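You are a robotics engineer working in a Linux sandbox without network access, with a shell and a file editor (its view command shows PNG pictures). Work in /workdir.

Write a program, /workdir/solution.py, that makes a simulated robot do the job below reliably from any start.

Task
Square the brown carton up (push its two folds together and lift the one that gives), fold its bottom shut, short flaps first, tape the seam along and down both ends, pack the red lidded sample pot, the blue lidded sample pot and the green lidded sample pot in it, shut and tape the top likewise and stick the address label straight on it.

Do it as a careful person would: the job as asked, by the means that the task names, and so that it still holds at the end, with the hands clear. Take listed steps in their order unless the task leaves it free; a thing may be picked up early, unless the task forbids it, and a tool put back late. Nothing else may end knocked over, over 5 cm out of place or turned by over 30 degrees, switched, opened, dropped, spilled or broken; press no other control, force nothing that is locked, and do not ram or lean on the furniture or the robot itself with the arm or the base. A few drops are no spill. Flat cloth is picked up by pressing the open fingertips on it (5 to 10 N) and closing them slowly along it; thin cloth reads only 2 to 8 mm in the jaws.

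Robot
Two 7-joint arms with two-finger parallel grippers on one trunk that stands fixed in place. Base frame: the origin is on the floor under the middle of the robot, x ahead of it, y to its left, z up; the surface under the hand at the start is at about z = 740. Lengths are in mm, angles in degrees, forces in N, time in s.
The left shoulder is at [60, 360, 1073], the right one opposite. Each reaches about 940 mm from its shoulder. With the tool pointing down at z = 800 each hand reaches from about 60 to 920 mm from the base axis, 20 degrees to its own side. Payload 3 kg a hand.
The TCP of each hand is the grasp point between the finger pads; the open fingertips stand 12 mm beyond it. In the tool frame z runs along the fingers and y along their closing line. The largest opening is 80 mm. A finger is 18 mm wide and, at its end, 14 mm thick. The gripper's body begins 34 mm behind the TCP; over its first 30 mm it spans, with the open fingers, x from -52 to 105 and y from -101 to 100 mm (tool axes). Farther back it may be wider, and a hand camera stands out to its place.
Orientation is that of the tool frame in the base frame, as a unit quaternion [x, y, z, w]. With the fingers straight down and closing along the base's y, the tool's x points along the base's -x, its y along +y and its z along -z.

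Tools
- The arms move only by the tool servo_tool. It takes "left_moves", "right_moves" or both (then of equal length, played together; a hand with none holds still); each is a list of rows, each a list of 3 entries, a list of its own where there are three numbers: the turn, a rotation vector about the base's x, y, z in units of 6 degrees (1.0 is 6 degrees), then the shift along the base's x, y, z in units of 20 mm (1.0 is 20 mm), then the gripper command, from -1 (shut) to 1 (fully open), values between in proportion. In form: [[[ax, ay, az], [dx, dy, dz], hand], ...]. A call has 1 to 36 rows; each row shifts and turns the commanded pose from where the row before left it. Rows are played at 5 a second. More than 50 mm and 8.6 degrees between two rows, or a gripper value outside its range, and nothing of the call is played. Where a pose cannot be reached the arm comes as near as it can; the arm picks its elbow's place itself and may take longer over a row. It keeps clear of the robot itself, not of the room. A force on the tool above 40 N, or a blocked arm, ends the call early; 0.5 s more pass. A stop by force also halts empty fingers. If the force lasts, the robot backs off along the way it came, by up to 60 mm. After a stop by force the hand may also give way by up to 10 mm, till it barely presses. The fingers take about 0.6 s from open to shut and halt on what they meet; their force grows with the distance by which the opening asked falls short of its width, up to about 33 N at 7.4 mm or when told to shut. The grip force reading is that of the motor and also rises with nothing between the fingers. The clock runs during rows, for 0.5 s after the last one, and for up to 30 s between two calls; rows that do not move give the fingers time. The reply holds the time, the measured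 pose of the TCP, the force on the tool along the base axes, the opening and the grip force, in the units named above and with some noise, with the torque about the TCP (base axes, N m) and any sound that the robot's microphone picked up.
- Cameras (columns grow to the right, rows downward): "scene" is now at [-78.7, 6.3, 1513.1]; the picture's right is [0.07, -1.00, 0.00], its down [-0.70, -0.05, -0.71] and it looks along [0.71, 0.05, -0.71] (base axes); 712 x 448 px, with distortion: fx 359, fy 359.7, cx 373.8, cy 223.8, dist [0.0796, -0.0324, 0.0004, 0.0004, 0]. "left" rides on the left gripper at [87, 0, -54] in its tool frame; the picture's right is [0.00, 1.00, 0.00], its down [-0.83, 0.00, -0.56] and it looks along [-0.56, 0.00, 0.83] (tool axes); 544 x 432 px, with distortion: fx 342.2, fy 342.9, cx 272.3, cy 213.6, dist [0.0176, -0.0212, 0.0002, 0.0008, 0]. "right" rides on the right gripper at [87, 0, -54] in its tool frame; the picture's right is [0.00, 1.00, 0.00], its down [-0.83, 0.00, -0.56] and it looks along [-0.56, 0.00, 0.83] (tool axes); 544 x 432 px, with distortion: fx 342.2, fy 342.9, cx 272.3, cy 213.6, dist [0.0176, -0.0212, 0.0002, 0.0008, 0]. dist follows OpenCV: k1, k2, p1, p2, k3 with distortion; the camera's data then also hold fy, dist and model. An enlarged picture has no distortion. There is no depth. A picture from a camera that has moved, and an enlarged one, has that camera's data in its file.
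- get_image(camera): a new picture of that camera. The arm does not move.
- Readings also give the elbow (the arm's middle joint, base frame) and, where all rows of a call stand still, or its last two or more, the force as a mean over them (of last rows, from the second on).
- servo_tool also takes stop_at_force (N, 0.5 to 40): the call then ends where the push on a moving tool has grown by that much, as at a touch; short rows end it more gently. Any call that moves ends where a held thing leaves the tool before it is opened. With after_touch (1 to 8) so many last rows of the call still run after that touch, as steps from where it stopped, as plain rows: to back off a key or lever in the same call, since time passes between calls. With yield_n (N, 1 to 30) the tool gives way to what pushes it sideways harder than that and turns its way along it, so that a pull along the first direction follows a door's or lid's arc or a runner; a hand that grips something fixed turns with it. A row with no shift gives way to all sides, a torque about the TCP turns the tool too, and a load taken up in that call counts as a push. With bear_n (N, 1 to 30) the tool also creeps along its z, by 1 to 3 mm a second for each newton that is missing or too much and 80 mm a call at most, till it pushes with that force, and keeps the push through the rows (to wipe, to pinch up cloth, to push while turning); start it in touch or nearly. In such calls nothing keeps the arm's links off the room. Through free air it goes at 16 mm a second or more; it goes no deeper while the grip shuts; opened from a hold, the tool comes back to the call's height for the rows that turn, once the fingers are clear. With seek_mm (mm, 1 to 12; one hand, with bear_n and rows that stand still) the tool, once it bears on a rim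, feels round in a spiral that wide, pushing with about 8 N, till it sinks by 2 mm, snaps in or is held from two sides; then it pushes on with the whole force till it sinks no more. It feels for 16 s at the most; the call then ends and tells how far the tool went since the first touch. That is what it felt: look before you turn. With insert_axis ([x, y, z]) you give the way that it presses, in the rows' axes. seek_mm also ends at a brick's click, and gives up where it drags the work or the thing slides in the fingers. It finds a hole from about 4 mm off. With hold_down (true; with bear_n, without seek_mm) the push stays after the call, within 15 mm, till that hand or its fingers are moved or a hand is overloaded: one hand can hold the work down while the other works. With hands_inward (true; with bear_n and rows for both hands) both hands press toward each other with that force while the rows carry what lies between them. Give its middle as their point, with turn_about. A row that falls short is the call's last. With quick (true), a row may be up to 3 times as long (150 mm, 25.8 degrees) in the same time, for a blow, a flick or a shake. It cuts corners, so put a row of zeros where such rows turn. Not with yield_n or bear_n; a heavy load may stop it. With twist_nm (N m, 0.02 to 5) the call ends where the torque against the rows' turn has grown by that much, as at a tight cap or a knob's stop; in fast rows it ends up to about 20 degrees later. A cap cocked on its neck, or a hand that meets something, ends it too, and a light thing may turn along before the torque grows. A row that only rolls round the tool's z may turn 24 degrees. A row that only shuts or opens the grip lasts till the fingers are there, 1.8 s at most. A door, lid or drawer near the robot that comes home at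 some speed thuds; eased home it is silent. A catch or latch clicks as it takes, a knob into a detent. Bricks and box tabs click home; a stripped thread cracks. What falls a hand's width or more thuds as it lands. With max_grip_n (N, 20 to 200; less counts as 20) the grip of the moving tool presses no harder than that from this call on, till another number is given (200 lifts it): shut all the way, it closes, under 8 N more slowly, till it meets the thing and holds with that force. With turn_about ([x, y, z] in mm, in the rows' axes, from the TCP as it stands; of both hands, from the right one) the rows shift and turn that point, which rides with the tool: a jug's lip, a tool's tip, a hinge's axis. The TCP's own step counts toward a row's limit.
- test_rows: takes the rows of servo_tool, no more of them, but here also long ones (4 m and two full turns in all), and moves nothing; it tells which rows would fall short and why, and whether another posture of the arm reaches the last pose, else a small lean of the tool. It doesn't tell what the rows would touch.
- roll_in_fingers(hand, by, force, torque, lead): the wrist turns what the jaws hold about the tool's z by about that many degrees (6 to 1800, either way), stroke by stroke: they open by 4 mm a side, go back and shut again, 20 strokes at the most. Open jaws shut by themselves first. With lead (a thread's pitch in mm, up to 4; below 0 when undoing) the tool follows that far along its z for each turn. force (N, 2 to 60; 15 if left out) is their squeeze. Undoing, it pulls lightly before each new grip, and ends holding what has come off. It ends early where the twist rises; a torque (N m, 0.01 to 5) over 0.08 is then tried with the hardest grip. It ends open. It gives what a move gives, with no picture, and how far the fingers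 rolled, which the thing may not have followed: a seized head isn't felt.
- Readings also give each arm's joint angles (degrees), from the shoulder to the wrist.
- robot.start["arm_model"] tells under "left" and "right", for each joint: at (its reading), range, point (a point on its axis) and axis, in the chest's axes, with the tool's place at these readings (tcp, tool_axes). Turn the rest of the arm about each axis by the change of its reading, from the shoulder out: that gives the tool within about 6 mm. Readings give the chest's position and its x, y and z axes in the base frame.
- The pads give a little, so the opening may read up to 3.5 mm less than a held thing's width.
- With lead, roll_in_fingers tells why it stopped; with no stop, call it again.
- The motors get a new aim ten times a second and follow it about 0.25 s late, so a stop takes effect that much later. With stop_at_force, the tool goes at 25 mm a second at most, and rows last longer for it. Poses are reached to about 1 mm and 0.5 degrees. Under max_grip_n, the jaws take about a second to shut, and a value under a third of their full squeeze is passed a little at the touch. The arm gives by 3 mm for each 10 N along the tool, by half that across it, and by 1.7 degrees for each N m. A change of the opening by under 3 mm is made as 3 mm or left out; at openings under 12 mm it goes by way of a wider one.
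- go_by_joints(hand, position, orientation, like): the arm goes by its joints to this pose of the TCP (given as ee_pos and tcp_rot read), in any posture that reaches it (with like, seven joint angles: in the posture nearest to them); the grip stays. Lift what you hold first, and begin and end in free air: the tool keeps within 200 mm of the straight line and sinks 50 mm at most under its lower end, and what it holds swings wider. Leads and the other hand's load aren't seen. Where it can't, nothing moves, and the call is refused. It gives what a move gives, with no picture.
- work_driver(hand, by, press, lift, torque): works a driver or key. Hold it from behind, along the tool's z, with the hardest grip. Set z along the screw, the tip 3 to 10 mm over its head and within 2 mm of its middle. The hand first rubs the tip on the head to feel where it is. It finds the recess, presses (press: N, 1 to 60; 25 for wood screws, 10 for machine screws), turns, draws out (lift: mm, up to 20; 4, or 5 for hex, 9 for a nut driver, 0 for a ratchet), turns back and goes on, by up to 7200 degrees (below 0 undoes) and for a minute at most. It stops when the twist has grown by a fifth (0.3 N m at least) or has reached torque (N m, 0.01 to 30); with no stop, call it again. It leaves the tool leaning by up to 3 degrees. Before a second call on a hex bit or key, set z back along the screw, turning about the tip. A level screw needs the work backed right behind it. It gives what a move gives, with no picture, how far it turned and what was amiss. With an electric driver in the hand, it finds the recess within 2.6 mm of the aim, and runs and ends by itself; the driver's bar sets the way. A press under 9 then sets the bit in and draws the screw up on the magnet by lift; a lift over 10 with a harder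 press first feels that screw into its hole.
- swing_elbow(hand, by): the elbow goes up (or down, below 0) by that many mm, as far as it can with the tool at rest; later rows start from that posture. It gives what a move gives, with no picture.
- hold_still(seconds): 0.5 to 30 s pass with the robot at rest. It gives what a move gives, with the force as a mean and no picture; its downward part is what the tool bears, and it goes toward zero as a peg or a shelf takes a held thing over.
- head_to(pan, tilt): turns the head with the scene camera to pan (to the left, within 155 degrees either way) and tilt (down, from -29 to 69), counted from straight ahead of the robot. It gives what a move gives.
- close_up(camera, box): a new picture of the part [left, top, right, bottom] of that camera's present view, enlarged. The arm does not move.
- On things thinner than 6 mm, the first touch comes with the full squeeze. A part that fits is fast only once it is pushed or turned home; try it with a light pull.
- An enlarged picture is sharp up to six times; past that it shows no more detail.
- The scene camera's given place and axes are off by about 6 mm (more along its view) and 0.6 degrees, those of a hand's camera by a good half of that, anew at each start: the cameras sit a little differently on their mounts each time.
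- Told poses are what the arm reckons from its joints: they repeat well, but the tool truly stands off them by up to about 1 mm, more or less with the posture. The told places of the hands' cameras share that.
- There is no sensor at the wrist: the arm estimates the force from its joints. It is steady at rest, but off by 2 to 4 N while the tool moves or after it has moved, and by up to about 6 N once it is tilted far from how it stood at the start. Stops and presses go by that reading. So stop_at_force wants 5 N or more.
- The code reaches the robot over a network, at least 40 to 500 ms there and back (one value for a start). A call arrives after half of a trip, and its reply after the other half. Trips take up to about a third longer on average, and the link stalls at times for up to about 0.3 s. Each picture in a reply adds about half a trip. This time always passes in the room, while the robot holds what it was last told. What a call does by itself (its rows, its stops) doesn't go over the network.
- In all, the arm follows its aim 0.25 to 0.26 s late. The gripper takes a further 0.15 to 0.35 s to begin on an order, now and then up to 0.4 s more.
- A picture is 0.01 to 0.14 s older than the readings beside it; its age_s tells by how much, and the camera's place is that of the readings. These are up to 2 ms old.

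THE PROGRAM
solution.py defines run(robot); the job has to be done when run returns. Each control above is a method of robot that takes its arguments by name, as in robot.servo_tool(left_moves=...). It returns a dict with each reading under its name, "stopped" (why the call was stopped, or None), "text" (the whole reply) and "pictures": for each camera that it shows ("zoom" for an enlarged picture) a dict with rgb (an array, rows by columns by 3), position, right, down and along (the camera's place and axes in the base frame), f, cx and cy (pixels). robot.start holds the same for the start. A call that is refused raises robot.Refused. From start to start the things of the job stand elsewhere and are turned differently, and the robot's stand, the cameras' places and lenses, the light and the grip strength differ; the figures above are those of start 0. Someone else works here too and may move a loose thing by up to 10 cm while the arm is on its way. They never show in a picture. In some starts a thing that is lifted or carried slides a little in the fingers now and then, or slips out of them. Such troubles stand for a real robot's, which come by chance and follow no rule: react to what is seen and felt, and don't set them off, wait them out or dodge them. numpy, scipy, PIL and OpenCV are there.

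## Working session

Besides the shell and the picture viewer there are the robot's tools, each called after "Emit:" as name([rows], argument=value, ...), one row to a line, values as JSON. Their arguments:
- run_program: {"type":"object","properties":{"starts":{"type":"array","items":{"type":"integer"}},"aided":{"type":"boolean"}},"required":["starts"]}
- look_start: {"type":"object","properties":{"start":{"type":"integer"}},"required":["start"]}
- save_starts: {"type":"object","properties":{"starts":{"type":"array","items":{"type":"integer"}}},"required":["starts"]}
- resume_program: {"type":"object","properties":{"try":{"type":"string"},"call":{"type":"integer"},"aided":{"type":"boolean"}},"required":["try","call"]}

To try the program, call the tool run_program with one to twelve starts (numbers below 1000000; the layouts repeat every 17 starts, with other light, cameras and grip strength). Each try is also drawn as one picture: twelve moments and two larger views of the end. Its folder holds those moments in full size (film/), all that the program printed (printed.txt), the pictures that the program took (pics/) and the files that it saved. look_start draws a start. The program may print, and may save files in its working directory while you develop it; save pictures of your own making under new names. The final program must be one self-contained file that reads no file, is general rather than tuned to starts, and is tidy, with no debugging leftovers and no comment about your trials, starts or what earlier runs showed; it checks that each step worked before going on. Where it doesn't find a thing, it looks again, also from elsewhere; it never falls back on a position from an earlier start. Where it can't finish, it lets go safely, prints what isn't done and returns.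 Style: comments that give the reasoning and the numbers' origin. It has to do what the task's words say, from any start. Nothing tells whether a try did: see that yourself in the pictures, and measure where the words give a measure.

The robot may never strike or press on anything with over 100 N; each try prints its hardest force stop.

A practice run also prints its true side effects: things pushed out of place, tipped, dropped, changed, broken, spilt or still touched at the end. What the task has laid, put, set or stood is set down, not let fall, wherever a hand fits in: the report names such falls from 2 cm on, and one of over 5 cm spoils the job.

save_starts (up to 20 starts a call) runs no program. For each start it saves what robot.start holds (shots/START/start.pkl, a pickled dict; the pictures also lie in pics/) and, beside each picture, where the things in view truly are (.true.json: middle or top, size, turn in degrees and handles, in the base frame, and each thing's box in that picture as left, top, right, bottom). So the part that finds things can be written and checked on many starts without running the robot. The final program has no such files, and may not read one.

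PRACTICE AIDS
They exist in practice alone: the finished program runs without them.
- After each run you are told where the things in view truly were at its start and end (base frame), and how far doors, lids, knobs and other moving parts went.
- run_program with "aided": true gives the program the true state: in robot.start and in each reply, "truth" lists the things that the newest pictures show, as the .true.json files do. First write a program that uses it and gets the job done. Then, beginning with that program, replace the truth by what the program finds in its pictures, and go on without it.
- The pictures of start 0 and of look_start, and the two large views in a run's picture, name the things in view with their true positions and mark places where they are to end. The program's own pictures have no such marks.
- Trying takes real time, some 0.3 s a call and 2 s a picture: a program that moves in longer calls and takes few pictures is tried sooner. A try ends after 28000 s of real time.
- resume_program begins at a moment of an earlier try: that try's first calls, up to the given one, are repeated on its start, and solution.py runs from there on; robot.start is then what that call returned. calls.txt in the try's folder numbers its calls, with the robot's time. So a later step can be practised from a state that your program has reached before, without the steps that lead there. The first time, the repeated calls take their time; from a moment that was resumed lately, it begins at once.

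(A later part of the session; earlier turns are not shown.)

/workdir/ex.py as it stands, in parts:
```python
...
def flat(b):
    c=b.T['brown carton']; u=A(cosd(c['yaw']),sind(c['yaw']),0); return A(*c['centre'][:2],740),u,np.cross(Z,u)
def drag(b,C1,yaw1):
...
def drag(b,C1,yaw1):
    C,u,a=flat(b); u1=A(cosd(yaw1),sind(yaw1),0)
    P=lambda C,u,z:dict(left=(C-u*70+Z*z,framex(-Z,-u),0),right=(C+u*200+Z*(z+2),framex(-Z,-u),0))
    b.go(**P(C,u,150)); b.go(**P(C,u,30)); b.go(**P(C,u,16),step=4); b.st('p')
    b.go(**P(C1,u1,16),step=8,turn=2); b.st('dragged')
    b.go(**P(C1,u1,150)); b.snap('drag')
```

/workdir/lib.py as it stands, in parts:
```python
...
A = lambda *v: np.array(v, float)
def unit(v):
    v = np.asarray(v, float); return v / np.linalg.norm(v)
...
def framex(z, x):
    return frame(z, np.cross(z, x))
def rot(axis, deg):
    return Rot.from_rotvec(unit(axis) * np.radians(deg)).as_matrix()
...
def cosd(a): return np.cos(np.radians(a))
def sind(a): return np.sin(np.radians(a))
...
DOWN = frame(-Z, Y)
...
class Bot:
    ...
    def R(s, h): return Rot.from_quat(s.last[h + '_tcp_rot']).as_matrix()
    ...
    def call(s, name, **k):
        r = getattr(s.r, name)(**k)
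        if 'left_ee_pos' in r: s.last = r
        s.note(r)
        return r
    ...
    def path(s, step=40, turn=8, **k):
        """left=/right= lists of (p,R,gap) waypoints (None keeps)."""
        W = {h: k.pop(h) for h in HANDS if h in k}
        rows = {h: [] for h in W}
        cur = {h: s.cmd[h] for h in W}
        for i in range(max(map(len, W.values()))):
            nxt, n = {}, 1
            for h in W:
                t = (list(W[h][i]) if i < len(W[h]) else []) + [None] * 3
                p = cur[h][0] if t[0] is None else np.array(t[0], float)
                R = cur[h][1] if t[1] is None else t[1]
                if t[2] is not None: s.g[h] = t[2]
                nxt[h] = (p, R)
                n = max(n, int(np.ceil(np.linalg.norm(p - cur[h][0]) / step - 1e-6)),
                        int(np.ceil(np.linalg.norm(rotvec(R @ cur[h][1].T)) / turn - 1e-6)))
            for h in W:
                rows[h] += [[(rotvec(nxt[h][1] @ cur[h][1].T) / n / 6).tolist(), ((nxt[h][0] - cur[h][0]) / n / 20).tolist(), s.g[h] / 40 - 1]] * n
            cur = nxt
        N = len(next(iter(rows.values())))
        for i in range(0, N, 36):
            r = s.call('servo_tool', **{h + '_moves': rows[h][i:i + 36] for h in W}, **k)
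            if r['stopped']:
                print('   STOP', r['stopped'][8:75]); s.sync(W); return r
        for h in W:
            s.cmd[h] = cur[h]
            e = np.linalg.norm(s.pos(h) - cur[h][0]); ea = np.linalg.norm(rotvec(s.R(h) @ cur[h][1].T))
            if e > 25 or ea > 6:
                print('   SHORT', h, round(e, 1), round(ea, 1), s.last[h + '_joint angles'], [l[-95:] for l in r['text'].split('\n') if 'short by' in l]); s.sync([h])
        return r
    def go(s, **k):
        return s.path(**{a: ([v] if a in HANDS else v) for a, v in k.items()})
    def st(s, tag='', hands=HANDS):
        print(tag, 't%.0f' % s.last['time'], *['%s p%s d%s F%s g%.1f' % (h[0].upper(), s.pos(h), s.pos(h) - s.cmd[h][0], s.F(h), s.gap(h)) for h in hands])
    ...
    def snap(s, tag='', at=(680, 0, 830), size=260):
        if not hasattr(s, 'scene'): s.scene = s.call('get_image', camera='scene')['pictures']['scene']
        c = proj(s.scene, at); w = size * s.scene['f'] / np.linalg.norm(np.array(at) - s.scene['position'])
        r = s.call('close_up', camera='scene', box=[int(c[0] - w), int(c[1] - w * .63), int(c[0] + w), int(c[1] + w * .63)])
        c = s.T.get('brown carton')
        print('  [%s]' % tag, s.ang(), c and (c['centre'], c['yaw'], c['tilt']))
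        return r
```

```bash
cd /workdir; cat >> lib.py <<'EOF'
def ray(pic, uv):
    uv = np.asarray(uv, float); K = np.array([[pic['f'],0,pic['cx']],[0,pic.get('fy',pic['f']),pic['cy']],[0,0,1]])
    n = cv2.undistortPoints(uv.reshape(-1,1,2), K, np.array(pic['dist'],float) if pic.get('dist') is not None else None).reshape(-1,2)
    d = np.asarray(pic['along']) + n[:,:1]*np.asarray(pic['right']) + n[:,1:]*np.asarray(pic['down'])
    return d.reshape(uv.shape[:-1]+(3,))
def hit(pic, uv, z):
    d = ray(pic, uv); o = np.asarray(pic['position'])
    return o + d * ((z - o[2]) / d[..., 2:])
def loadpic(f):
    import json
    p = {k: (np.array(v) if isinstance(v, list) else v) for k, v in json.load(open(f[:-4] + '.json')).items()}
    p['rgb'] = cv2.imread(f)[..., ::-1].copy(); return p
EOF
python3 - <<'EOF'
exec(open('lib.py').read())
p=loadpic('runs/003_start0/pics/011_zoom.png'); q=loadpic('runs/003_start0/pics/018_zoom.png'); r=loadpic('runs/003_start0/pics/023_zoom.png'); s=loadpic('runs/003_start0/pics/010_right.png')
def tri(obs):
    M=np.zeros((3,3)); v=np.zeros(3)
    for pic,uv in obs:
        d=unit(ray(pic,uv)); N=np.eye(3)-np.outer(d,d); M+=N; v+=N@pic['position']
    return np.linalg.solve(M,v)
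print('roller',tri([(p,(171,330)),(q,(430,357)),(r,(87,190))]))
print('blade tip',tri([(p,(219,306)),(q,(394,283)),(r,(146,268))]))
print('blade base',hit(q,(364,310),802), hit(p,(201,290),802))
print('roller edge',hit(p,[(149,330),(193,330)],803))
print('roll',hit(p,[(176,131),(381,131),(278,30),(278,233)],802))
print('handle',hit(s,[(231,35),(255,35),(235,182),(260,182)],790))
t=loadpic('runs/003_start0/pics/026_zoom.png');u=loadpic('runs/003_start0/pics/025_right.png')
print('handle z',tri([(s,(244,32)),(u,(501,232))]),tri([(s,(247,183)),(u,(343,234))]))
EOF
cat > solution.py <<'EOF'
exec(open('/workdir/ex.py').read())
def run(robot):
    b = Bot(robot)
    g=b.T['red tape gun']; u=A(cosd(g['yaw']),sind(g['yaw']),0); v=np.cross(Z,u); H=A(*g['handles'][0])
    beta=30
    G=np.column_stack([u,v,Z]); Rg=rot(Y,-beta)@DOWN   # tool in gun frame
    grip=H+u*38
    b.go(right=(grip+Z*120,G@Rg,60),left=([560,250,1000],DOWN,0))
    b.go(right=(grip-Z*4,),step=15)
    b.go(right=(None,None,0)); b.st('grip')
    b.go(right=(grip+Z*150,),step=15); b.call('hold_still',seconds=1); b.st('lift'); print(b.last['right_wrist_torque'],b.last['right_gripper_force'])
    b.snap('lift',at=grip+Z*150+u*60,size=200); print(b.T['red tape gun'])
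    b.call('get_image',camera='right')
    roller=A(205-38,-12,4)   # in the gun frame from the TCP
    def gun(P,lean):
        G=rot(Y,-lean)@np.column_stack([-Z,X,-Y])
        return (P-G@roller,G@Rg)
    b.go(right=gun(A(770,-80,900),20),step=25,turn=6)
    b.snap('up',at=(700,-80,950)); print(b.T['red tape gun'], b.last['right_joint angles'])
    b.go(left=([680,130,800],framex(-Z,-Y),0)); b.go(left=([680,130,755],),step=5)
    b.go(right=gun(A(770,-80,785),20))
    b.go(right=gun(A(770,-80,750),20),stop_at_force=6,step=4); b.st('touch')
    z=b.cmd['right'][0][2]-gun(A(770,-80,0),20)[0][2]; print(z)
    b.go(right=gun(A(770,-80,z-3),20)); b.st('press'); b.snap('t',at=(720,-80,790),size=130)
    b.go(right=gun(A(720,-80,z-3),20),step=6); b.st('pull'); b.snap('t',at=(720,-80,790),size=130)
    b.go(right=gun(A(660,-80,z-3),20),step=6); b.st('pull'); print(b.last['text'][-200:])
    b.go(right=gun(A(660,-80,z+40),20),step=6); b.st('lift'); b.snap('t',at=(700,-80,790),size=130)
    b.call('get_image',camera='right'); print(b.T.keys())
EOF
```

```text
roller [ 844.1 -407.7  809.6]
blade tip [ 831.9 -382.2  808. ]
blade base [ 823.4 -396.3  802. ] [ 826.6 -392.6  802. ]
roller edge [[ 848.6 -421.   803. ]
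 [ 848.6 -397.1  803. ]]
roll [[ 739.3 -405.   802. ]
 [ 739.4 -296.4  802. ]
 [ 686.  -351.   802. ]
 [ 794.9 -350.9  802. ]]
handle [[ 553.3 -392.4  790. ]
 [ 553.3 -371.4  790. ]
 [ 680.7 -390.1  790. ]
 [ 680.7 -367.5  790. ]]
handle z [ 552.  -381.5  799.2] [ 680.7 -378.8  799.8]
```

Emit:
run_program(starts=[0], aided=true)

```text
start 0: the program ran to its end; ended at 39 s after 22 calls; force stops 0; side effects: wc gun is still touched; wc carton left is still touched; picture: runs/012_start0/film.png
truly, at the start (base frame, mm): brown carton middle [676.0, 52.0, 742.0], turned -86.0 degrees; red lidded sample pot middle [581.0, -239.0, 770.0], turned -89.0 degrees; brown carton inside top [626.0, 49.0, 813.0], turned -86.0 degrees; blue lidded sample pot middle [661.0, -238.0, 770.0], turned -89.0 degrees; green lidded sample pot middle [741.0, -236.0, 770.0], turned -89.0 degrees; address label middle [678.0, 265.0, 823.0], turned -79.0 degrees; brown carton left bottom flap middle [587.0, 77.0, 748.0], turned to 0.0 degrees (shut 90.0, open 0.0); brown carton front bottom flap middle [585.0, 46.0, 742.0], turned to 0.0 degrees (shut 90.0, open 0.0); brown carton left wall middle [674.0, 82.0, 748.0], turned to 2.0 degrees (shut 90.0, open 0.0); red tape gun middle [701.0, -362.0, 777.0], turned 1.0 degrees; label feeder middle [711.0, 271.0, 785.0], turned -79.0 degrees; sample board middle [708.0, -322.0, 745.0], turned -89.0 degrees; label board middle [695.0, 268.0, 744.0], turned -79.0 degrees; brown carton left top flap middle [761.0, 88.0, 748.0], turned to 0.0 degrees (shut 90.0, open 0.0); brown carton front top flap middle [767.0, 59.0, 742.0], turned to 0.0 degrees (shut 90.0, open 0.0); brown carton back bottom flap middle [594.0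, -93.0, 751.0], turned to 0.0 degrees (shut 90.0, open 0.0)
truly, at the end (base frame, mm): brown carton middle [676.0, 52.0, 742.0], turned -86.0 degrees; red lidded sample pot middle [581.0, -239.0, 770.0], turned -89.0 degrees; brown carton inside top [627.0, 49.0, 813.0], turned -86.0 degrees; blue lidded sample pot middle [661.0, -238.0, 770.0], turned -89.0 degrees; green lidded sample pot middle [740.0, -236.0, 770.0], turned -89.0 degrees; address label middle [678.0, 265.0, 823.0], turned -79.0 degrees; brown carton left wall middle [674.0, 82.0, 748.0], turned to 2.0 degrees (shut 90.0, open 0.0); red tape gun middle [649.0, -82.0, 950.0], turned 0.0 degrees; brown carton left top flap middle [762.0, 88.0, 748.0], turned to 0.0 degrees (shut 90.0, open 0.0); brown carton left bottom flap middle [587.0, 76.0, 748.0], turned to 0.0 degrees (shut 90.0, open 0.0); brown carton front top flap middle [768.0, 58.0, 742.0], turned to 0.2 degrees (shut 90.0, open 0.0); brown carton front bottom flap middle [585.0, 46.0, 742.0], turned to 0.1 degrees (shut 90.0, open 0.0); label board middle [695.0, 268.0, 744.0], turned -79.0 degrees; label feeder middle [711.0, 271.0, 785.0], turned -79.0 degrees; brown carton back wall middle [686.0, -88.0, 751.0], turned to 178.0 degrees (shut 90.0, open 0.0); brown carton back top flap middle [777.0, -82.0, 750.0], turned to 0.4 degrees (shut 90.0, open 0.0)
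truly, parts that move: brown carton left bottom flap turns from 90 (shut) to 0 (open) degrees: 0 at the start, 0 to 0 on the way, 0 at the end; brown carton front bottom flap turns from 90 (shut) to 0 (open) degrees: 0 at the start, 0 to 0.1 on the way, 0.1 at the end; brown carton left wall turns from 90 (shut) to 0 (open) degrees: 2 at the start, 2 to 2 on the way, 2 at the end; brown carton left top flap turns from 90 (shut) to 0 (open) degrees: 0 at the start, 0 to 0 on the way, 0 at the end; brown carton front top flap turns from 90 (shut) to 0 (open) degrees: 0 at the start, 0 to 0.2 on the way, 0.2 at the end; brown carton back bottom flap turns from 90 (shut) to 0 (open) degrees: 0 at the start, 0 to 0 on the way, 0 at the end; brown carton right bottom flap turns from 90 (shut) to 0 (open) degrees: -0 at the start, -0 to -0 on the way, -0 at the end; brown carton right wall turns from 90 (shut) to 0 (open) degrees: 2 at the start, 2 to 2 on the way, 2 at the end
grip t6 L p[ 559.9  250.2 1000.5] d[-0.1  0.2  0.5] F[ 1.3 -0.1  1. ] g0.0 R p[ 645.9 -380.3  772.4] d[-0.1  0.  -0.6] F[-1.2 -1.5  1. ] g21.9
lift t11 L p[ 560.   250.1 1000.4] d[0.  0.1 0.4] F[ 0.8 -0.5 -0.8] g0.0 R p[ 645.6 -381.5  925.9] d[-0.4 -1.2 -1.1] F[-2.4  0.6 -4.9] g21.9
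[0.15, 0.39, -0.24] 33.2
  [lift] bbf=0 fbf=0 lbf=0 lw=2 rbf=-0 rw=2 ([676.0, 52.0, 742.0], -86.0, 0)
{'name': 'red tape gun', 'centre': [702.0, -364.0, 931.0], 'size': [307.0, 125.0, 58.0], 'yaw': 1.0, 'tilt': 0, 'foot_top_z': [901.0, 961.0], 'handles': [[609.0, -383.0, 931.0]]}
  [up] btf=0 bw=178 fbf=0 lbf=0 lw=2 rtf=-0 rw=2 ([676.0, 52.0, 742.0], -86.0, 0)
{'name': 'red tape gun', 'centre': [761.0, -82.0, 1013.0], 'size': [307.0, 125.0, 58.0], 'yaw': 1.0, 'tilt': 90, 'foot_top_z': [847.0, 1179.0], 'handles': [[712.0, -83.0, 1095.0]]} [-8.1, 25.6, 26.2, 100.3, 67.7, 47.7, 46.4]
   STOP in row 2 (right hand): the force on the tool changed by as much as 
touch t27 L p[681.9 130.3 760.8] d[1.9 0.3 5.8] F[ 0.3 -0.2  4.4] g0.0 R p[726.2 -75.5 958.9] d[0. 0. 0.] F[-1.3  0.6  2.2] g21.9
797.8670906088453
press t28 L p[681.5 130.1 760.8] d[1.5 0.1 5.8] F[ 1.4 -0.7  4. ] g0.0 R p[724.7 -77.1 960.4] d[ 0.5 -1.1  4.5] F[-1.4  2.3  8.6] g21.9
  [t] btf=0.6 bw=178 fbf=0 ftf=0.2 lbf=0 ltf=0 lw=2 ([677.0, 52.0, 742.0], -86.0, 0)
pull t32 L p[681.1 130.  760.6] d[1.1 0.  5.6] F[1.  0.3 3.9] g0.0 R p[675.3 -77.  960.2] d[ 1.1 -1.   4.3] F[ 1.8 -0.4 10.2] g21.9
  [t] bw=178 fbf=0 ftf=0.2 lbf=0 ltf=0 lw=2 rw=2 ([677.0, 52.0, 742.0], -86.0, 0)
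pull t35 L p[681.1 129.9 760.6] d[ 1.1 -0.1  5.6] F[ 1.  -0.6  3.5] g0.0 R p[614.9 -77.4 960.3] d[ 0.7 -1.4  4.4] F[ 2.4 -0.1 11.6] g21.9

right joints allow a turn about the tool's z of: [90.0, -230.0]
chest position: [-0.2, -0.0, 1072.9]
chest axes: [[1.0, 0.0, 0.0003], [0.0, 1.0, 0.0], [-0.0003, 0.0, 1.0]]
head pan, tilt: [4.3, 44.9]
lift t37 L p[681.1 129.9 760.5] d[ 1.1 -0.1  5.5] F[ 0.6 -0.4  3.8] g0.0 R p[612.9 -76.3 997.7] d[-1.3 -0.3 -1.2] F[-0.6  2.  -3.8] g21.9
  [t] btf=0.4 bw=178 fbf=0.1 ftf=0.2 lbf=0 ltf=0 lw=2 ([676.0, 52.0, 742.0], -86.0, 0)
dict_keys(['brown carton', 'red lidded sample pot', 'inside', 'blue lidded sample pot', 'green lidded sample pot', 'address label', 'left wall', 'red tape gun', 'left top flap', 'left bottom flap', 'front top flap', 'front bottom flap', 'label board', 'label feeder', 'back wall', 'back top flap'])
```

```bash
cd /workdir; cat runs/$(ls runs | tail -1)/printed.txt | head -8;  ./lm 3 520 'zoom|right'
```

```text
grip t6 L p[ 559.9  250.2 1000.5] d[-0.1  0.2  0.5] F[ 1.3 -0.1  1. ] g0.0 R p[ 645.9 -380.3  772.4] d[-0.1  0.  -0.6] F[-1.2 -1.5  1. ] g21.9
lift t11 L p[ 560.   250.1 1000.4] d[0.  0.1 0.4] F[ 0.8 -0.5 -0.8] g0.0 R p[ 645.6 -381.5  925.9] d[-0.4 -1.2 -1.1] F[-2.4  0.6 -4.9] g21.9
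[0.15, 0.39, -0.24] 33.2
  [lift] bbf=0 fbf=0 lbf=0 lw=2 rbf=-0 rw=2 ([676.0, 52.0, 742.0], -86.0, 0)
{'name': 'red tape gun', 'centre': [702.0, -364.0, 931.0], 'size': [307.0, 125.0, 58.0], 'yaw': 1.0, 'tilt': 0, 'foot_top_z': [901.0, 961.0], 'handles': [[609.0, -383.0, 931.0]]}
  [up] btf=0 bw=178 fbf=0 lbf=0 lw=2 rtf=-0 rw=2 ([676.0, 52.0, 742.0], -86.0, 0)
{'name': 'red tape gun', 'centre': [761.0, -82.0, 1013.0], 'size': [307.0, 125.0, 58.0], 'yaw': 1.0, 'tilt': 90, 'foot_top_z': [847.0, 1179.0], 'handles': [[712.0, -83.0, 1095.0]]} [-8.1, 25.6, 26.2, 100.3, 67.7, 47.7, 46.4]
   STOP in row 2 (right hand): the force on the tool changed by as much as 
```

View /workdir/v/m.png

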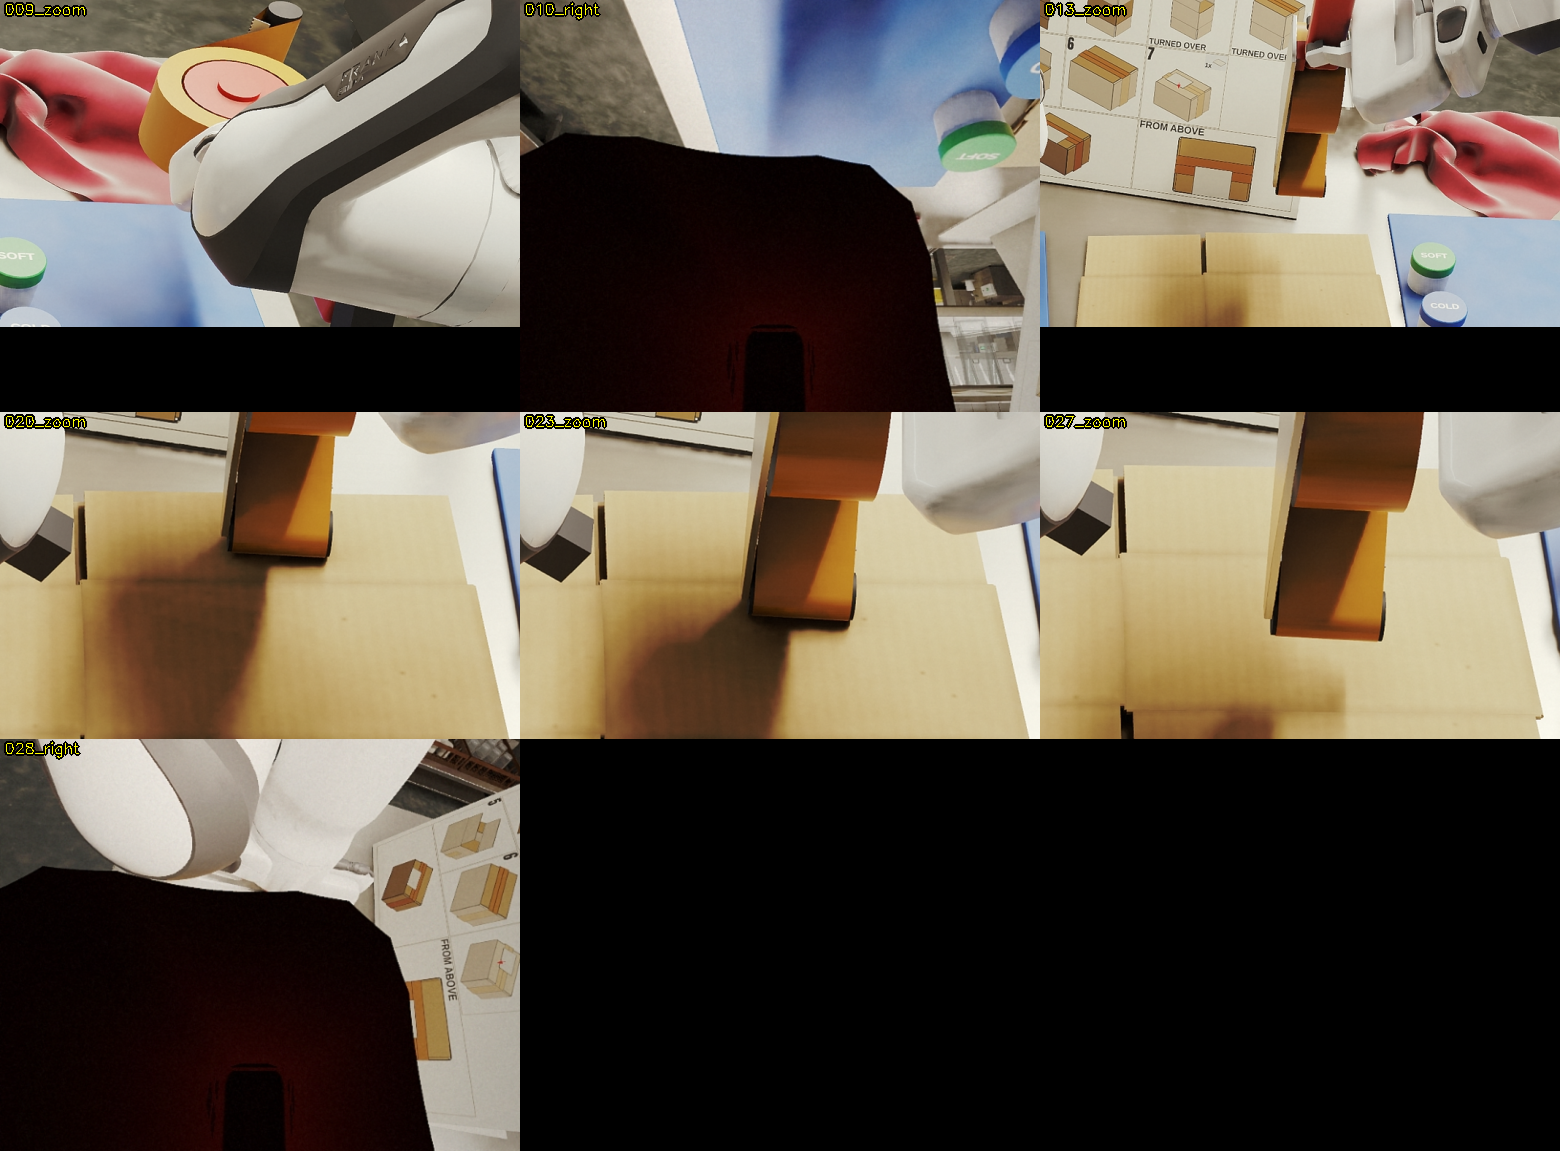

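```bash
cd /workdir; cat >> ex.py <<'EOF'
class Gun:
    def __init__(s,b,beta=15,at=45):
        s.b=b; g=b.T['red tape gun']; u=A(cosd(g['yaw']),sind(g['yaw']),0); v=np.cross(Z,u); H=A(*g['handles'][0])
        s.G0=np.column_stack([u,v,Z]); s.Rg=rot(Y,-beta)@DOWN; s.grip=H+u*at-Z*2
        s.roller=A(234.8-at,-33.1,3)
    def take(s):
        b=s.b
        b.go(right=(s.grip+Z*120,s.G0@s.Rg,60)); b.go(right=(s.grip,),step=15)
        b.go(right=(None,None,0)); b.go(right=(s.grip+Z*150,),step=20); b.st('gun',('right',))
    def pose(s,P,lean,t=-X,n=Z):
        w=np.cross(-n,-t); G=rot(w,lean)@np.column_stack([-n,-t,w])
        return (P-G@s.roller,G@s.Rg)
EOF
cat > solution.py <<'EOF'
exec(open('/workdir/ex.py').read())
def run(robot):
    b = Bot(robot); C,u,a=flat(b); g=Gun(b)
    b.go(left=([560,330,1000],DOWN,0))
    g.take()
    b.go(right=g.pose(A(700,-80,900),20),step=25,turn=6)
    def stroke(P,lean,L,t=-a,z=762):
        P=A(P[0],P[1],z)
        b.go(right=g.pose(P+Z*25,lean,t)); b.go(right=g.pose(P-Z*5,lean,t),step=5); b.st('press',('right',))
        b.go(right=g.pose(P-Z*5+t*L,lean,t),step=6); b.st('pull',('right',)); print([l for l in b.last['text'].split('\n') if 'sound' in l or 'hear' in l])
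        b.go(right=g.pose(P+Z*40+t*L,lean,t),step=8); b.st('lift',('right',)); b.snap('t',at=P+t*L/2+Z*20,size=130)
    stroke(C-u*30+a*20,20,65)
    stroke(C-u*30+a*20,-25,65)
    stroke(C+u*100+a*20,-30,65,z=764)
    stroke(C+u*100+a*20,45,65,z=764)
    stroke(C+u*180-a*45,0,-65,z=764)
    print(b.T.keys())
EOF
```

```text
(no output)
```

Emit:
run_program(starts=[0], aided=true)

```text
start 0: the program ran to its end; ended at 66 s after 32 calls; force stops 0; side effects: wc gun is still touched; picture: runs/013_start0/film.png
truly, at the start (base frame, mm): brown carton middle [676.0, 52.0, 742.0], turned -86.0 degrees; red lidded sample pot middle [581.0, -239.0, 770.0], turned -89.0 degrees; brown carton inside top [626.0, 49.0, 813.0], turned -86.0 degrees; blue lidded sample pot middle [661.0, -238.0, 770.0], turned -89.0 degrees; green lidded sample pot middle [741.0, -236.0, 770.0], turned -89.0 degrees; address label middle [678.0, 265.0, 823.0], turned -79.0 degrees; brown carton left bottom flap middle [587.0, 77.0, 748.0], turned to 0.0 degrees (shut 90.0, open 0.0); brown carton front bottom flap middle [585.0, 46.0, 742.0], turned to 0.0 degrees (shut 90.0, open 0.0); brown carton left wall middle [674.0, 82.0, 748.0], turned to 2.0 degrees (shut 90.0, open 0.0); red tape gun middle [701.0, -362.0, 777.0], turned 1.0 degrees; label feeder middle [711.0, 271.0, 785.0], turned -79.0 degrees; sample board middle [708.0, -322.0, 745.0], turned -89.0 degrees; label board middle [695.0, 268.0, 744.0], turned -79.0 degrees; brown carton left top flap middle [761.0, 88.0, 748.0], turned to 0.0 degrees (shut 90.0, open 0.0); brown carton front top flap middle [767.0, 59.0, 742.0], turned to 0.0 degrees (shut 90.0, open 0.0); brown carton back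 bottom flap middle [594.0, -93.0, 751.0], turned to 0.0 degrees (shut 90.0, open 0.0)
truly, at the end (base frame, mm): brown carton middle [676.0, 52.0, 742.0], turned -86.0 degrees; red lidded sample pot middle [581.0, -239.0, 770.0], turned -89.0 degrees; brown carton inside top [626.0, 49.0, 813.0], turned -86.0 degrees; blue lidded sample pot middle [661.0, -238.0, 770.0], turned -89.0 degrees; green lidded sample pot middle [741.0, -236.0, 770.0], turned -89.0 degrees; address label middle [678.0, 265.0, 823.0], turned -79.0 degrees; red tape gun middle [744.0, -123.0, 950.0], turned -1.0 degrees; brown carton back wall middle [685.0, -87.0, 751.0], turned to 178.0 degrees (shut 90.0, open 0.0); brown carton back top flap middle [776.0, -81.0, 751.0], turned to 0.0 degrees (shut 90.0, open 0.0); label feeder middle [711.0, 271.0, 785.0], turned -79.0 degrees; brown carton back bottom flap middle [594.0, -93.0, 751.0], turned to 0.0 degrees (shut 90.0, open 0.0); label board middle [695.0, 268.0, 744.0], turned -79.0 degrees; brown carton front top flap middle [767.0, 59.0, 742.0], turned to 0.0 degrees (shut 90.0, open 0.0); sample board middle [708.0, -322.0, 744.0], turned -89.0 degrees; brown carton left wall middle [674.0, 82.0, 748.0], turned to 2.0 degrees (shut 90.0, open 0.0); brown carton left top flap middle [761.0, 88.0, 748.0], turned to 0.0 degrees (shut 90.0, open 0.0)
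truly, parts that move: brown carton left bottom flap turns from 90 (shut) to 0 (open) degrees: 0 at the start, 0 to 0.3 on the way, 0.3 at the end; brown carton front bottom flap turns from 90 (shut) to 0 (open) degrees: 0 at the start, 0 to 0.1 on the way, 0.1 at the end; brown carton left wall turns from 90 (shut) to 0 (open) degrees: 2 at the start, 2 to 2 on the way, 2 at the end; brown carton left top flap turns from 90 (shut) to 0 (open) degrees: 0 at the start, 0 to 0 on the way, 0 at the end; brown carton front top flap turns from 90 (shut) to 0 (open) degrees: 0 at the start, 0 to 0 on the way, 0 at the end; brown carton back bottom flap turns from 90 (shut) to 0 (open) degrees: 0 at the start, 0 to 0 on the way, 0 at the end; brown carton right bottom flap turns from 90 (shut) to 0 (open) degrees: -0 at the start, -0 to -0 on the way, 0 at the end; brown carton right wall turns from 90 (shut) to 0 (open) degrees: 2 at the start, 2 to 2 on the way, 2 at the end
gun t10 R p[ 653.5 -380.1  924.8] d[ 0.5  0.1 -0.2] F[-0.2  0.8 -4.4] g21.9
press t19 R p[659.9  85.8 952.3] d[-0.   1.8  5.6] F[-0.9  1.5  3.9] g21.9
pull t22 R p[596.2  81.  951.8] d[1.1 1.6 5.1] F[-0.8  1.4  5.2] g21.9
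[]
lift t24 R p[595.   80.5 992.2] d[-0.1  1.1  0.5] F[-0.8  0.2 -5.1] g21.9
  [t] bbf=0 bw=178 fbf=0.1 ftf=0 lbf=0 ltf=0 lw=2 ([676.0, 52.0, 742.0], -86.0, 0)
press t30 R p[783.6  92.8 925.1] d[-20.   -1.2  10.1] F[2.1 2.5 5.4] g21.9
pull t33 R p[720.7  89.5 923.5] d[-18.1   0.    8.5] F[-3.   0.3  3. ] g21.9
[]
lift t35 R p[720.7  88.7 964.1] d[-18.1  -0.8   4.1] F[ 1.6  0.1 -4.7] g21.9
  [t] btf=0 bw=178 fbf=0.1 ftf=0 lbf=0.3 ltf=0 lw=2 ([676.0, 52.0, 742.0], -86.0, 0)
press t40 R p[807.4 -35.  917.2] d[-18.6  -0.3  10.4] F[-0.3  3.3  3.3] g21.9
pull t43 R p[743.8 -39.6 915.4] d[-17.3  -0.3   8.6] F[0.2 3.9 2.9] g22.1
[]
lift t45 R p[743.3 -40.2 956.2] d[-17.8  -0.9   4.4] F[ 0.  -0.1 -5. ] g21.9
  [t] bbf=0 btf=0 bw=178 ftf=0 ltf=0 lw=2 rbf=-0 rtf=-0 rw=2 ([676.0, 52.0, 742.0], -86.0, 0)
press t51 R p[574.4 -51.5 921.3] d[-17.8  -0.4   4.7] F[-1.4  3.3 -2.7] g21.9
pull t54 R p[509.7 -56.5 921.1] d[-17.6  -0.9   4.5] F[-0.8  0.9 -4.3] g21.9
[]
lift t56 R p[508.9 -55.9 965.9] d[-18.4  -0.3   4.3] F[-0.8  1.8 -4.8] g21.9
  [t] bbf=0 bw=178 fbf=0.1 lbf=0.3 lw=2 rbf=-0 rw=2 ([676.0, 52.0, 742.0], -86.0, 0)
press t61 R p[ 658.9 -125.2  954.1] d[-17.6   0.2   5.3] F[-0.1  3.3 -0.6] g21.9
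pull t64 R p[ 723.2 -121.9  954.1] d[-18.1  -1.    5.3] F[-0.7  2.6 -1.8] g21.9
[]
lift t66 R p[ 723.4 -121.4  998. ] d[-17.9  -0.5   4.2] F[-1.2  3.3 -5. ] g21.9
  [t] bbf=0 btf=0 bw=178 ftf=0 rbf=0 rtf=0 rw=2 ([676.0, 52.0, 742.0], -86.0, 0)
dict_keys(['brown carton', 'red lidded sample pot', 'inside', 'blue lidded sample pot', 'green lidded sample pot', 'address label', 'red tape gun', 'back wall', 'back top flap', 'right wall', 'right top flap', 'label feeder', 'back bottom flap', 'right bottom flap', 'label board', 'front top flap'])
```

```bash
cd /workdir; ./lm 3 520 'zoom|right'
```

```text
(no output)
```

View /workdir/v/m.png

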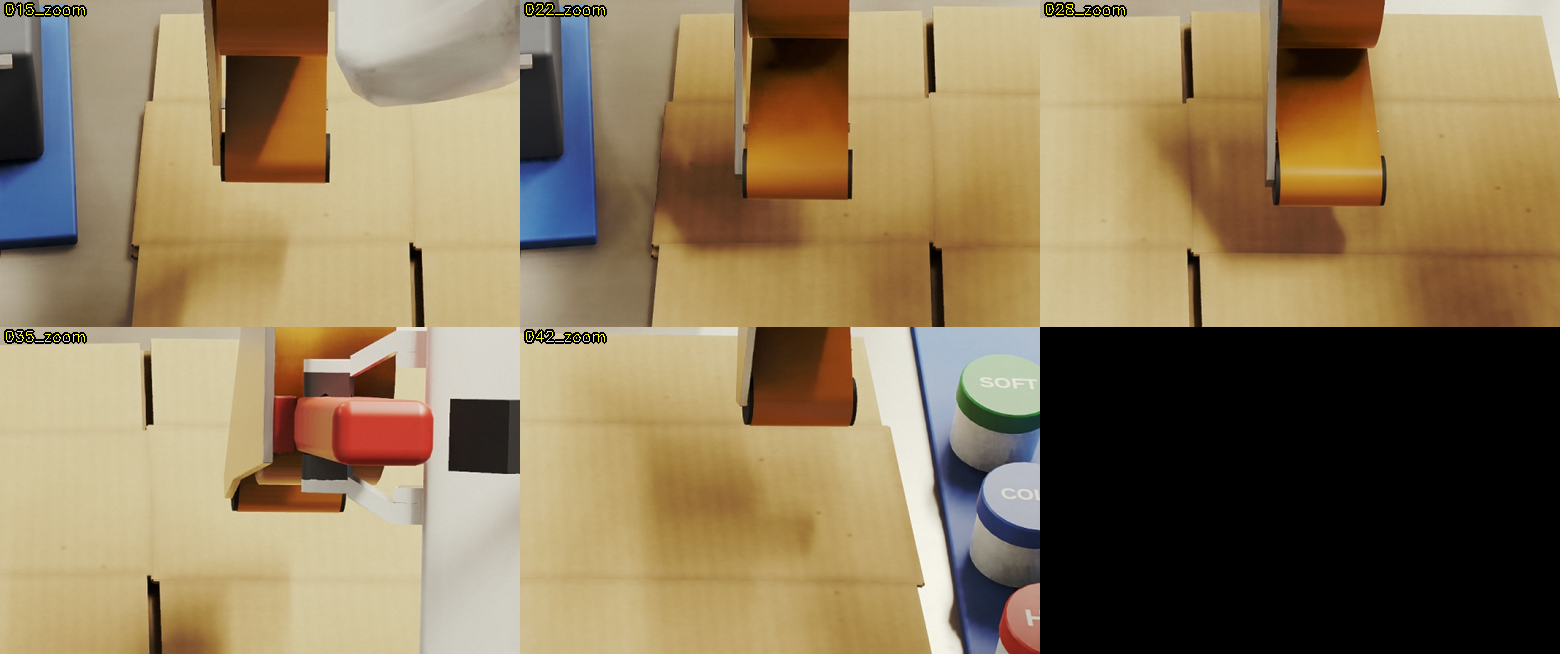

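```bash
cd /workdir; python3 - <<'EOF'
s=open('lib.py').read()
s=s.replace("if e > 25 or ea > 6:","if e > 25 or ea > 6 or any(h + ' hand' in l and 'short by' in l for l in r['text'].split('\\n')):")
open('lib.py','w').write(s)
EOF
cat >> ex.py <<'EOF'
def square(b,top=85,shift=60):
    C,u,a=flat(b)
    Lf=C-101*u; Rf=C+241*u
    RL=framex(-Z,-u); RR=framex(-Z,-u)
    b.go(left=(Lf-u*16+Z*160,RL,70), right=(Rf+u*16+Z*160,RR,0))
    b.go(left=(Lf-u*16+Z*30,), right=(Rf+u*16+Z*30,))
    b.go(left=(Lf-u*16+Z*13.,), right=(Rf+u*16+Z*14,),step=5)
    pre=lambda th: np.interp(th,[2,5,10,20,30],[17,17,9,4,2.])
    sh=lambda th: np.interp(th,[20,75],[0,shift])
    def Lp(th):
        ph=np.interp(th,[40,85],[0,22]); R=rot(a,-ph)@RL; h=.5+18*sind(ph)
        return (Lf+u*(pre(th)+sh(th)+h/np.tan(np.radians(max(th,40)))*(th>30)-3.5*sind(th))+Z*h-R@A(-9,0,12.5),R)
    def Rp(th):
        ps=np.interp(th,[25,55],[0,90]); dz=np.interp(th,[55,80],[0,1])
        w=9*cosd(ps)+14*sind(ps)+dz*10
        return (Rf+u*(w-pre(th)+sh(th)+140*(cosd(th)-1)+3.5*sind(th))+Z*(14+140*(sind(th)-sind(2))-dz*37),rot(Z,ps)@RR)
    b.go(left=Lp(2),right=Rp(2),step=3); b.st('push')
    def sweep(t0,t1,d=3):
        ts=np.linspace(t0,t1,int(abs(t1-t0)/d)+2)[1:]
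        b.path(left=[Lp(t) for t in ts],right=[Rp(t) for t in ts]); b.st('th%d'%t1); b.snap(str(t1))
    sweep(2,10,.7); sweep(10,55); sweep(55,top)
    return C+u*shift,u,a
EOF
cat > solution.py <<'EOF'
exec(open('/workdir/ex.py').read())
def run(robot):
    b = Bot(robot)
    drag(b,A(612,85,740),-90)
    C,u,a=square(b)
    B=C+u*100
    P=lambda th: B+u*(140*cosd(th)+27)+Z*(7+140*sind(th)-34-2)
    b.go(right=(P(85),),step=2); b.st('hold')
    b.go(left=(b.cmd['left'][0]-u*40+Z*20,),step=10); b.go(left=(b.cmd['left'][0]-u*40+Z*200,)); b.snap('left off')
    b.path(right=[(P(t),) for t in range(88,126,3)]); b.st('124'); b.snap()
    b.path(right=[(P(t),) for t in range(121,95,-3)]); b.go(right=(P(95)+Z*15+u*70,),step=5); b.snap('rel')
EOF
```

```text
(no output)
```

Emit:
run_program(starts=[2], aided=true)

```text
start 2: the program ran to its end; ended at 44 s after 26 calls; force stops 2, the hardest at 46 N; side effects: none; picture: runs/014_start2/film.png
truly, at the start (base frame, mm): brown carton middle [674.0, 77.0, 742.0], turned -83.0 degrees; red lidded sample pot middle [582.0, -216.0, 770.0], turned -93.0 degrees; brown carton inside top [624.0, 71.0, 813.0], turned -83.0 degrees; blue lidded sample pot middle [662.0, -220.0, 770.0], turned -93.0 degrees; green lidded sample pot middle [741.0, -224.0, 770.0], turned -93.0 degrees; address label middle [712.0, 337.0, 823.0], turned -101.0 degrees; red tape gun middle [694.0, -347.0, 777.0], turned -3.0 degrees; sample board middle [703.0, -308.0, 744.0], turned -93.0 degrees; brown carton left bottom flap middle [583.0, 97.0, 748.0], turned to 0.0 degrees (shut 90.0, open 0.0); label feeder middle [745.0, 331.0, 785.0], turned -101.0 degrees; brown carton left wall middle [670.0, 107.0,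 748.0], turned to 2.0 degrees (shut 90.0, open 0.0); brown carton front bottom flap middle [583.0, 66.0, 742.0], turned to 0.0 degrees (shut 90.0, open 0.0); brown carton right bottom flap middle [607.0, -102.0, 744.0], turned to -0.0 degrees (shut 90.0, open 0.0); brown carton back bottom flap middle [600.0, -73.0, 751.0], turned to 0.0 degrees (shut 90.0, open 0.0); label board middle [729.0, 334.0, 744.0], turned -101.0 degrees; brown carton right wall middle [694.0, -92.0, 744.0], turned to 2.0 degrees (shut 90.0, open 0.0)
truly, at the end (base frame, mm): brown carton middle [605.0, 92.0, 742.0], turned -90.0 degrees; red lidded sample pot middle [585.0, -268.0, 770.0], turned -95.0 degrees; brown carton inside top [556.0, 93.0, 813.0], turned -90.0 degrees; blue lidded sample pot middle [662.0, -220.0, 770.0], turned -93.0 degrees; green lidded sample pot middle [741.0, -224.0, 770.0], turned -93.0 degrees; address label middle [712.0, 337.0, 823.0], turned -101.0 degrees; brown carton right wall middle [604.0, -70.0, 775.0], turned to 28.2 degrees (shut 90.0, open 0.0); brown carton back wall middle [604.0, -31.0, 812.0], turned to 151.8 degrees (shut 90.0, open 0.0); brown carton right top flap middle [691.0, -71.0, 775.0], turned to -0.0 degrees (shut 90.0, open 0.0); brown carton right bottom flap middle [516.0, -70.0, 775.0], turned to -0.0 degrees (shut 90.0, open 0.0); brown carton back top flap middle [695.0, -32.0, 812.0], turned to 0.0 degrees (shut 90.0, open 0.0); brown carton back bottom flap middle [513.0, -30.0, 812.0], turned to 0.0 degrees (shut 90.0, open 0.0); sample board middle [703.0, -308.0, 744.0], turned -93.0 degrees; brown carton left wall middle [605.0, 131.0, 778.0], turned to 28.2 degrees (shut 90.0, open 0.0); red tape gun middle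 [693.0, -347.0, 777.0], turned -3.0 degrees; brown carton left top flap middle [693.0, 131.0, 778.0], turned to 0.0 degrees (shut 90.0, open 0.0)
truly, parts that move: brown carton left bottom flap turns from 90 (shut) to 0 (open) degrees: 0 at the start, 0 to 0 on the way, 0 at the end; brown carton left wall turns from 90 (shut) to 0 (open) degrees: 2 at the start, 2 to 73.6 on the way, 28.2 at the end; brown carton front bottom flap turns from 90 (shut) to 0 (open) degrees: 0 at the start, 0 to 0.2 on the way, 0.2 at the end; brown carton right bottom flap turns from 90 (shut) to 0 (open) degrees: -0 at the start, -0 to -0 on the way, -0 at the end; brown carton back bottom flap turns from 90 (shut) to 0 (open) degrees: 0 at the start, 0 to 0 on the way, 0 at the end; brown carton right wall turns from 90 (shut) to 0 (open) degrees: 2 at the start, 2 to 73.6 on the way, 28.2 at the end; brown carton back wall turns from 90 (shut) to 0 (open) degrees: 178 at the start, 106.5 to 178 on the way, 151.8 at the end; brown carton left top flap turns from 90 (shut) to 0 (open) degrees: 0 at the start, 0 to 0 on the way, 0 at the end
p t5 L p[665.7 146.  760.8] d[ 0.2 -0.5  4.8] F[-4.5  3.2  9.4] g0.0 R p[ 699.  -120.8  764.1] d[0.6 0.7 6.1] F[-5.8 -1.1 12.8] g0.0
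dragged t8 L p[614.7 154.7 760.8] d[ 2.7 -0.3  4.8] F[2.3 4.1 8.2] g0.0 R p[ 615.3 -114.4  764.3] d[3.3 0.6 6.3] F[ 4.8  0.3 10.6] g0.0
  [drag] bbf=0 btf=0 bw=178 fbf=0.1 lbf=0 ltf=0 lw=2 rbf=-0 rtf=0 rw=2 ([612.0, 85.0, 742.0], -90.0, 0)
push t16 L p[613.1 193.  753.6] d[ 1.1 14.9  0.6] F[-2.7 31.8  3.2] g70.1 R p[ 614.  -163.5  753.4] d[  2.  -15.5  -0.6] F[ -2.4 -32.8   2.6] g0.0
th10 t19 L p[612.8 193.5 753.5] d[0.8 6.9 0.5] F[ 0.2 16.2  0.7] g70.1 R p[ 612.8 -161.7  772. ] d[ 0.8 -7.2 -1.4] F[ -0.6 -15.6  -0.1] g0.0
  [10] bbf=0 bw=170.4 fbf=0.1 ftf=0.1 lbf=0 ltf=0 lw=9.6 rbf=-0 rtf=-0 rw=9.6 ([613.0, 85.0, 742.0], -90.0, 0)
th55 t25 L p[611.2 158.7 753.3] d[-0.8  1.5 -0.7] F[-2.3  5.7  0.2] g70.1 R p[ 613.  -150.9  864.2] d[ 1.  -1.6  0.4] F[ 0.9 -5.8  2.7] g0.0
  [55] btf=0 bw=124.2 fbf=0.1 ftf=0.1 lbf=0 ltf=0 lw=55.8 rbf=-0 rtf=-0 rw=55.8 ([604.0, 45.0, 743.0], -94.0, 0)
   STOP in row 11 (right hand): the force on the tool passed its limit at 4
th85 t28 L p[611.  146.5 754.5] d[0. 0. 0.] F[-1.7 -2.   3.7] g70.1 R p[ 618.4 -131.8  868.3] d[0. 0. 0.] F[ 0.8 -1.8  0.4] g0.0
  [85] btf=0 bw=108.8 fbf=0.1 ftf=0.4 lbf=0 ltf=0 lw=71.2 rbf=-0 rtf=-0 rw=71.2 ([607.0, 32.0, 743.0], -92.0, 0)
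   STOP in row 12 (right hand): the force on the tool passed its limit at 4
hold t31 L p[612.9 149.4 754.6] d[1.9 2.9 0.1] F[-1.5  3.1  1.4] g70.1 R p[ 619.6 -123.5  870.6] d[0. 0. 0.] F[-0.7 -4.   1.1] g0.0
  [left off] bbf=0 btf=0 bw=150.3 lbf=0 ltf=0 lw=29.7 rbf=-0 rtf=-0 rw=29.7 ([605.0, 92.0, 742.0], -90.0, 0)
124 t37 L p[611.8 228.7 973.8] d[ 0.8  2.2 -0.7] F[-0.5  2.   0.6] g70.1 R p[611.3 -22.5 826.7] d[-0.7  1.2 -0.4] F[-1.2 -1.  -0.9] g0.0
  [] bbf=0 btf=0 bw=151.8 fbf=0.2 ftf=0.3 ltf=0 lw=28.2 rbf=-0 rtf=-0 rw=28.2 ([605.0, 92.0, 742.0], -90.0, 0)
  [rel] bbf=0 btf=0 bw=151.8 ltf=0 lw=28.2 rbf=-0 rtf=-0 rw=28.2 ([605.0, 92.0, 742.0], -90.0, 0)
```

```bash
cd /workdir; ./lm 3 480 'zoom' '2,$p'
```

```text
(no output)
```

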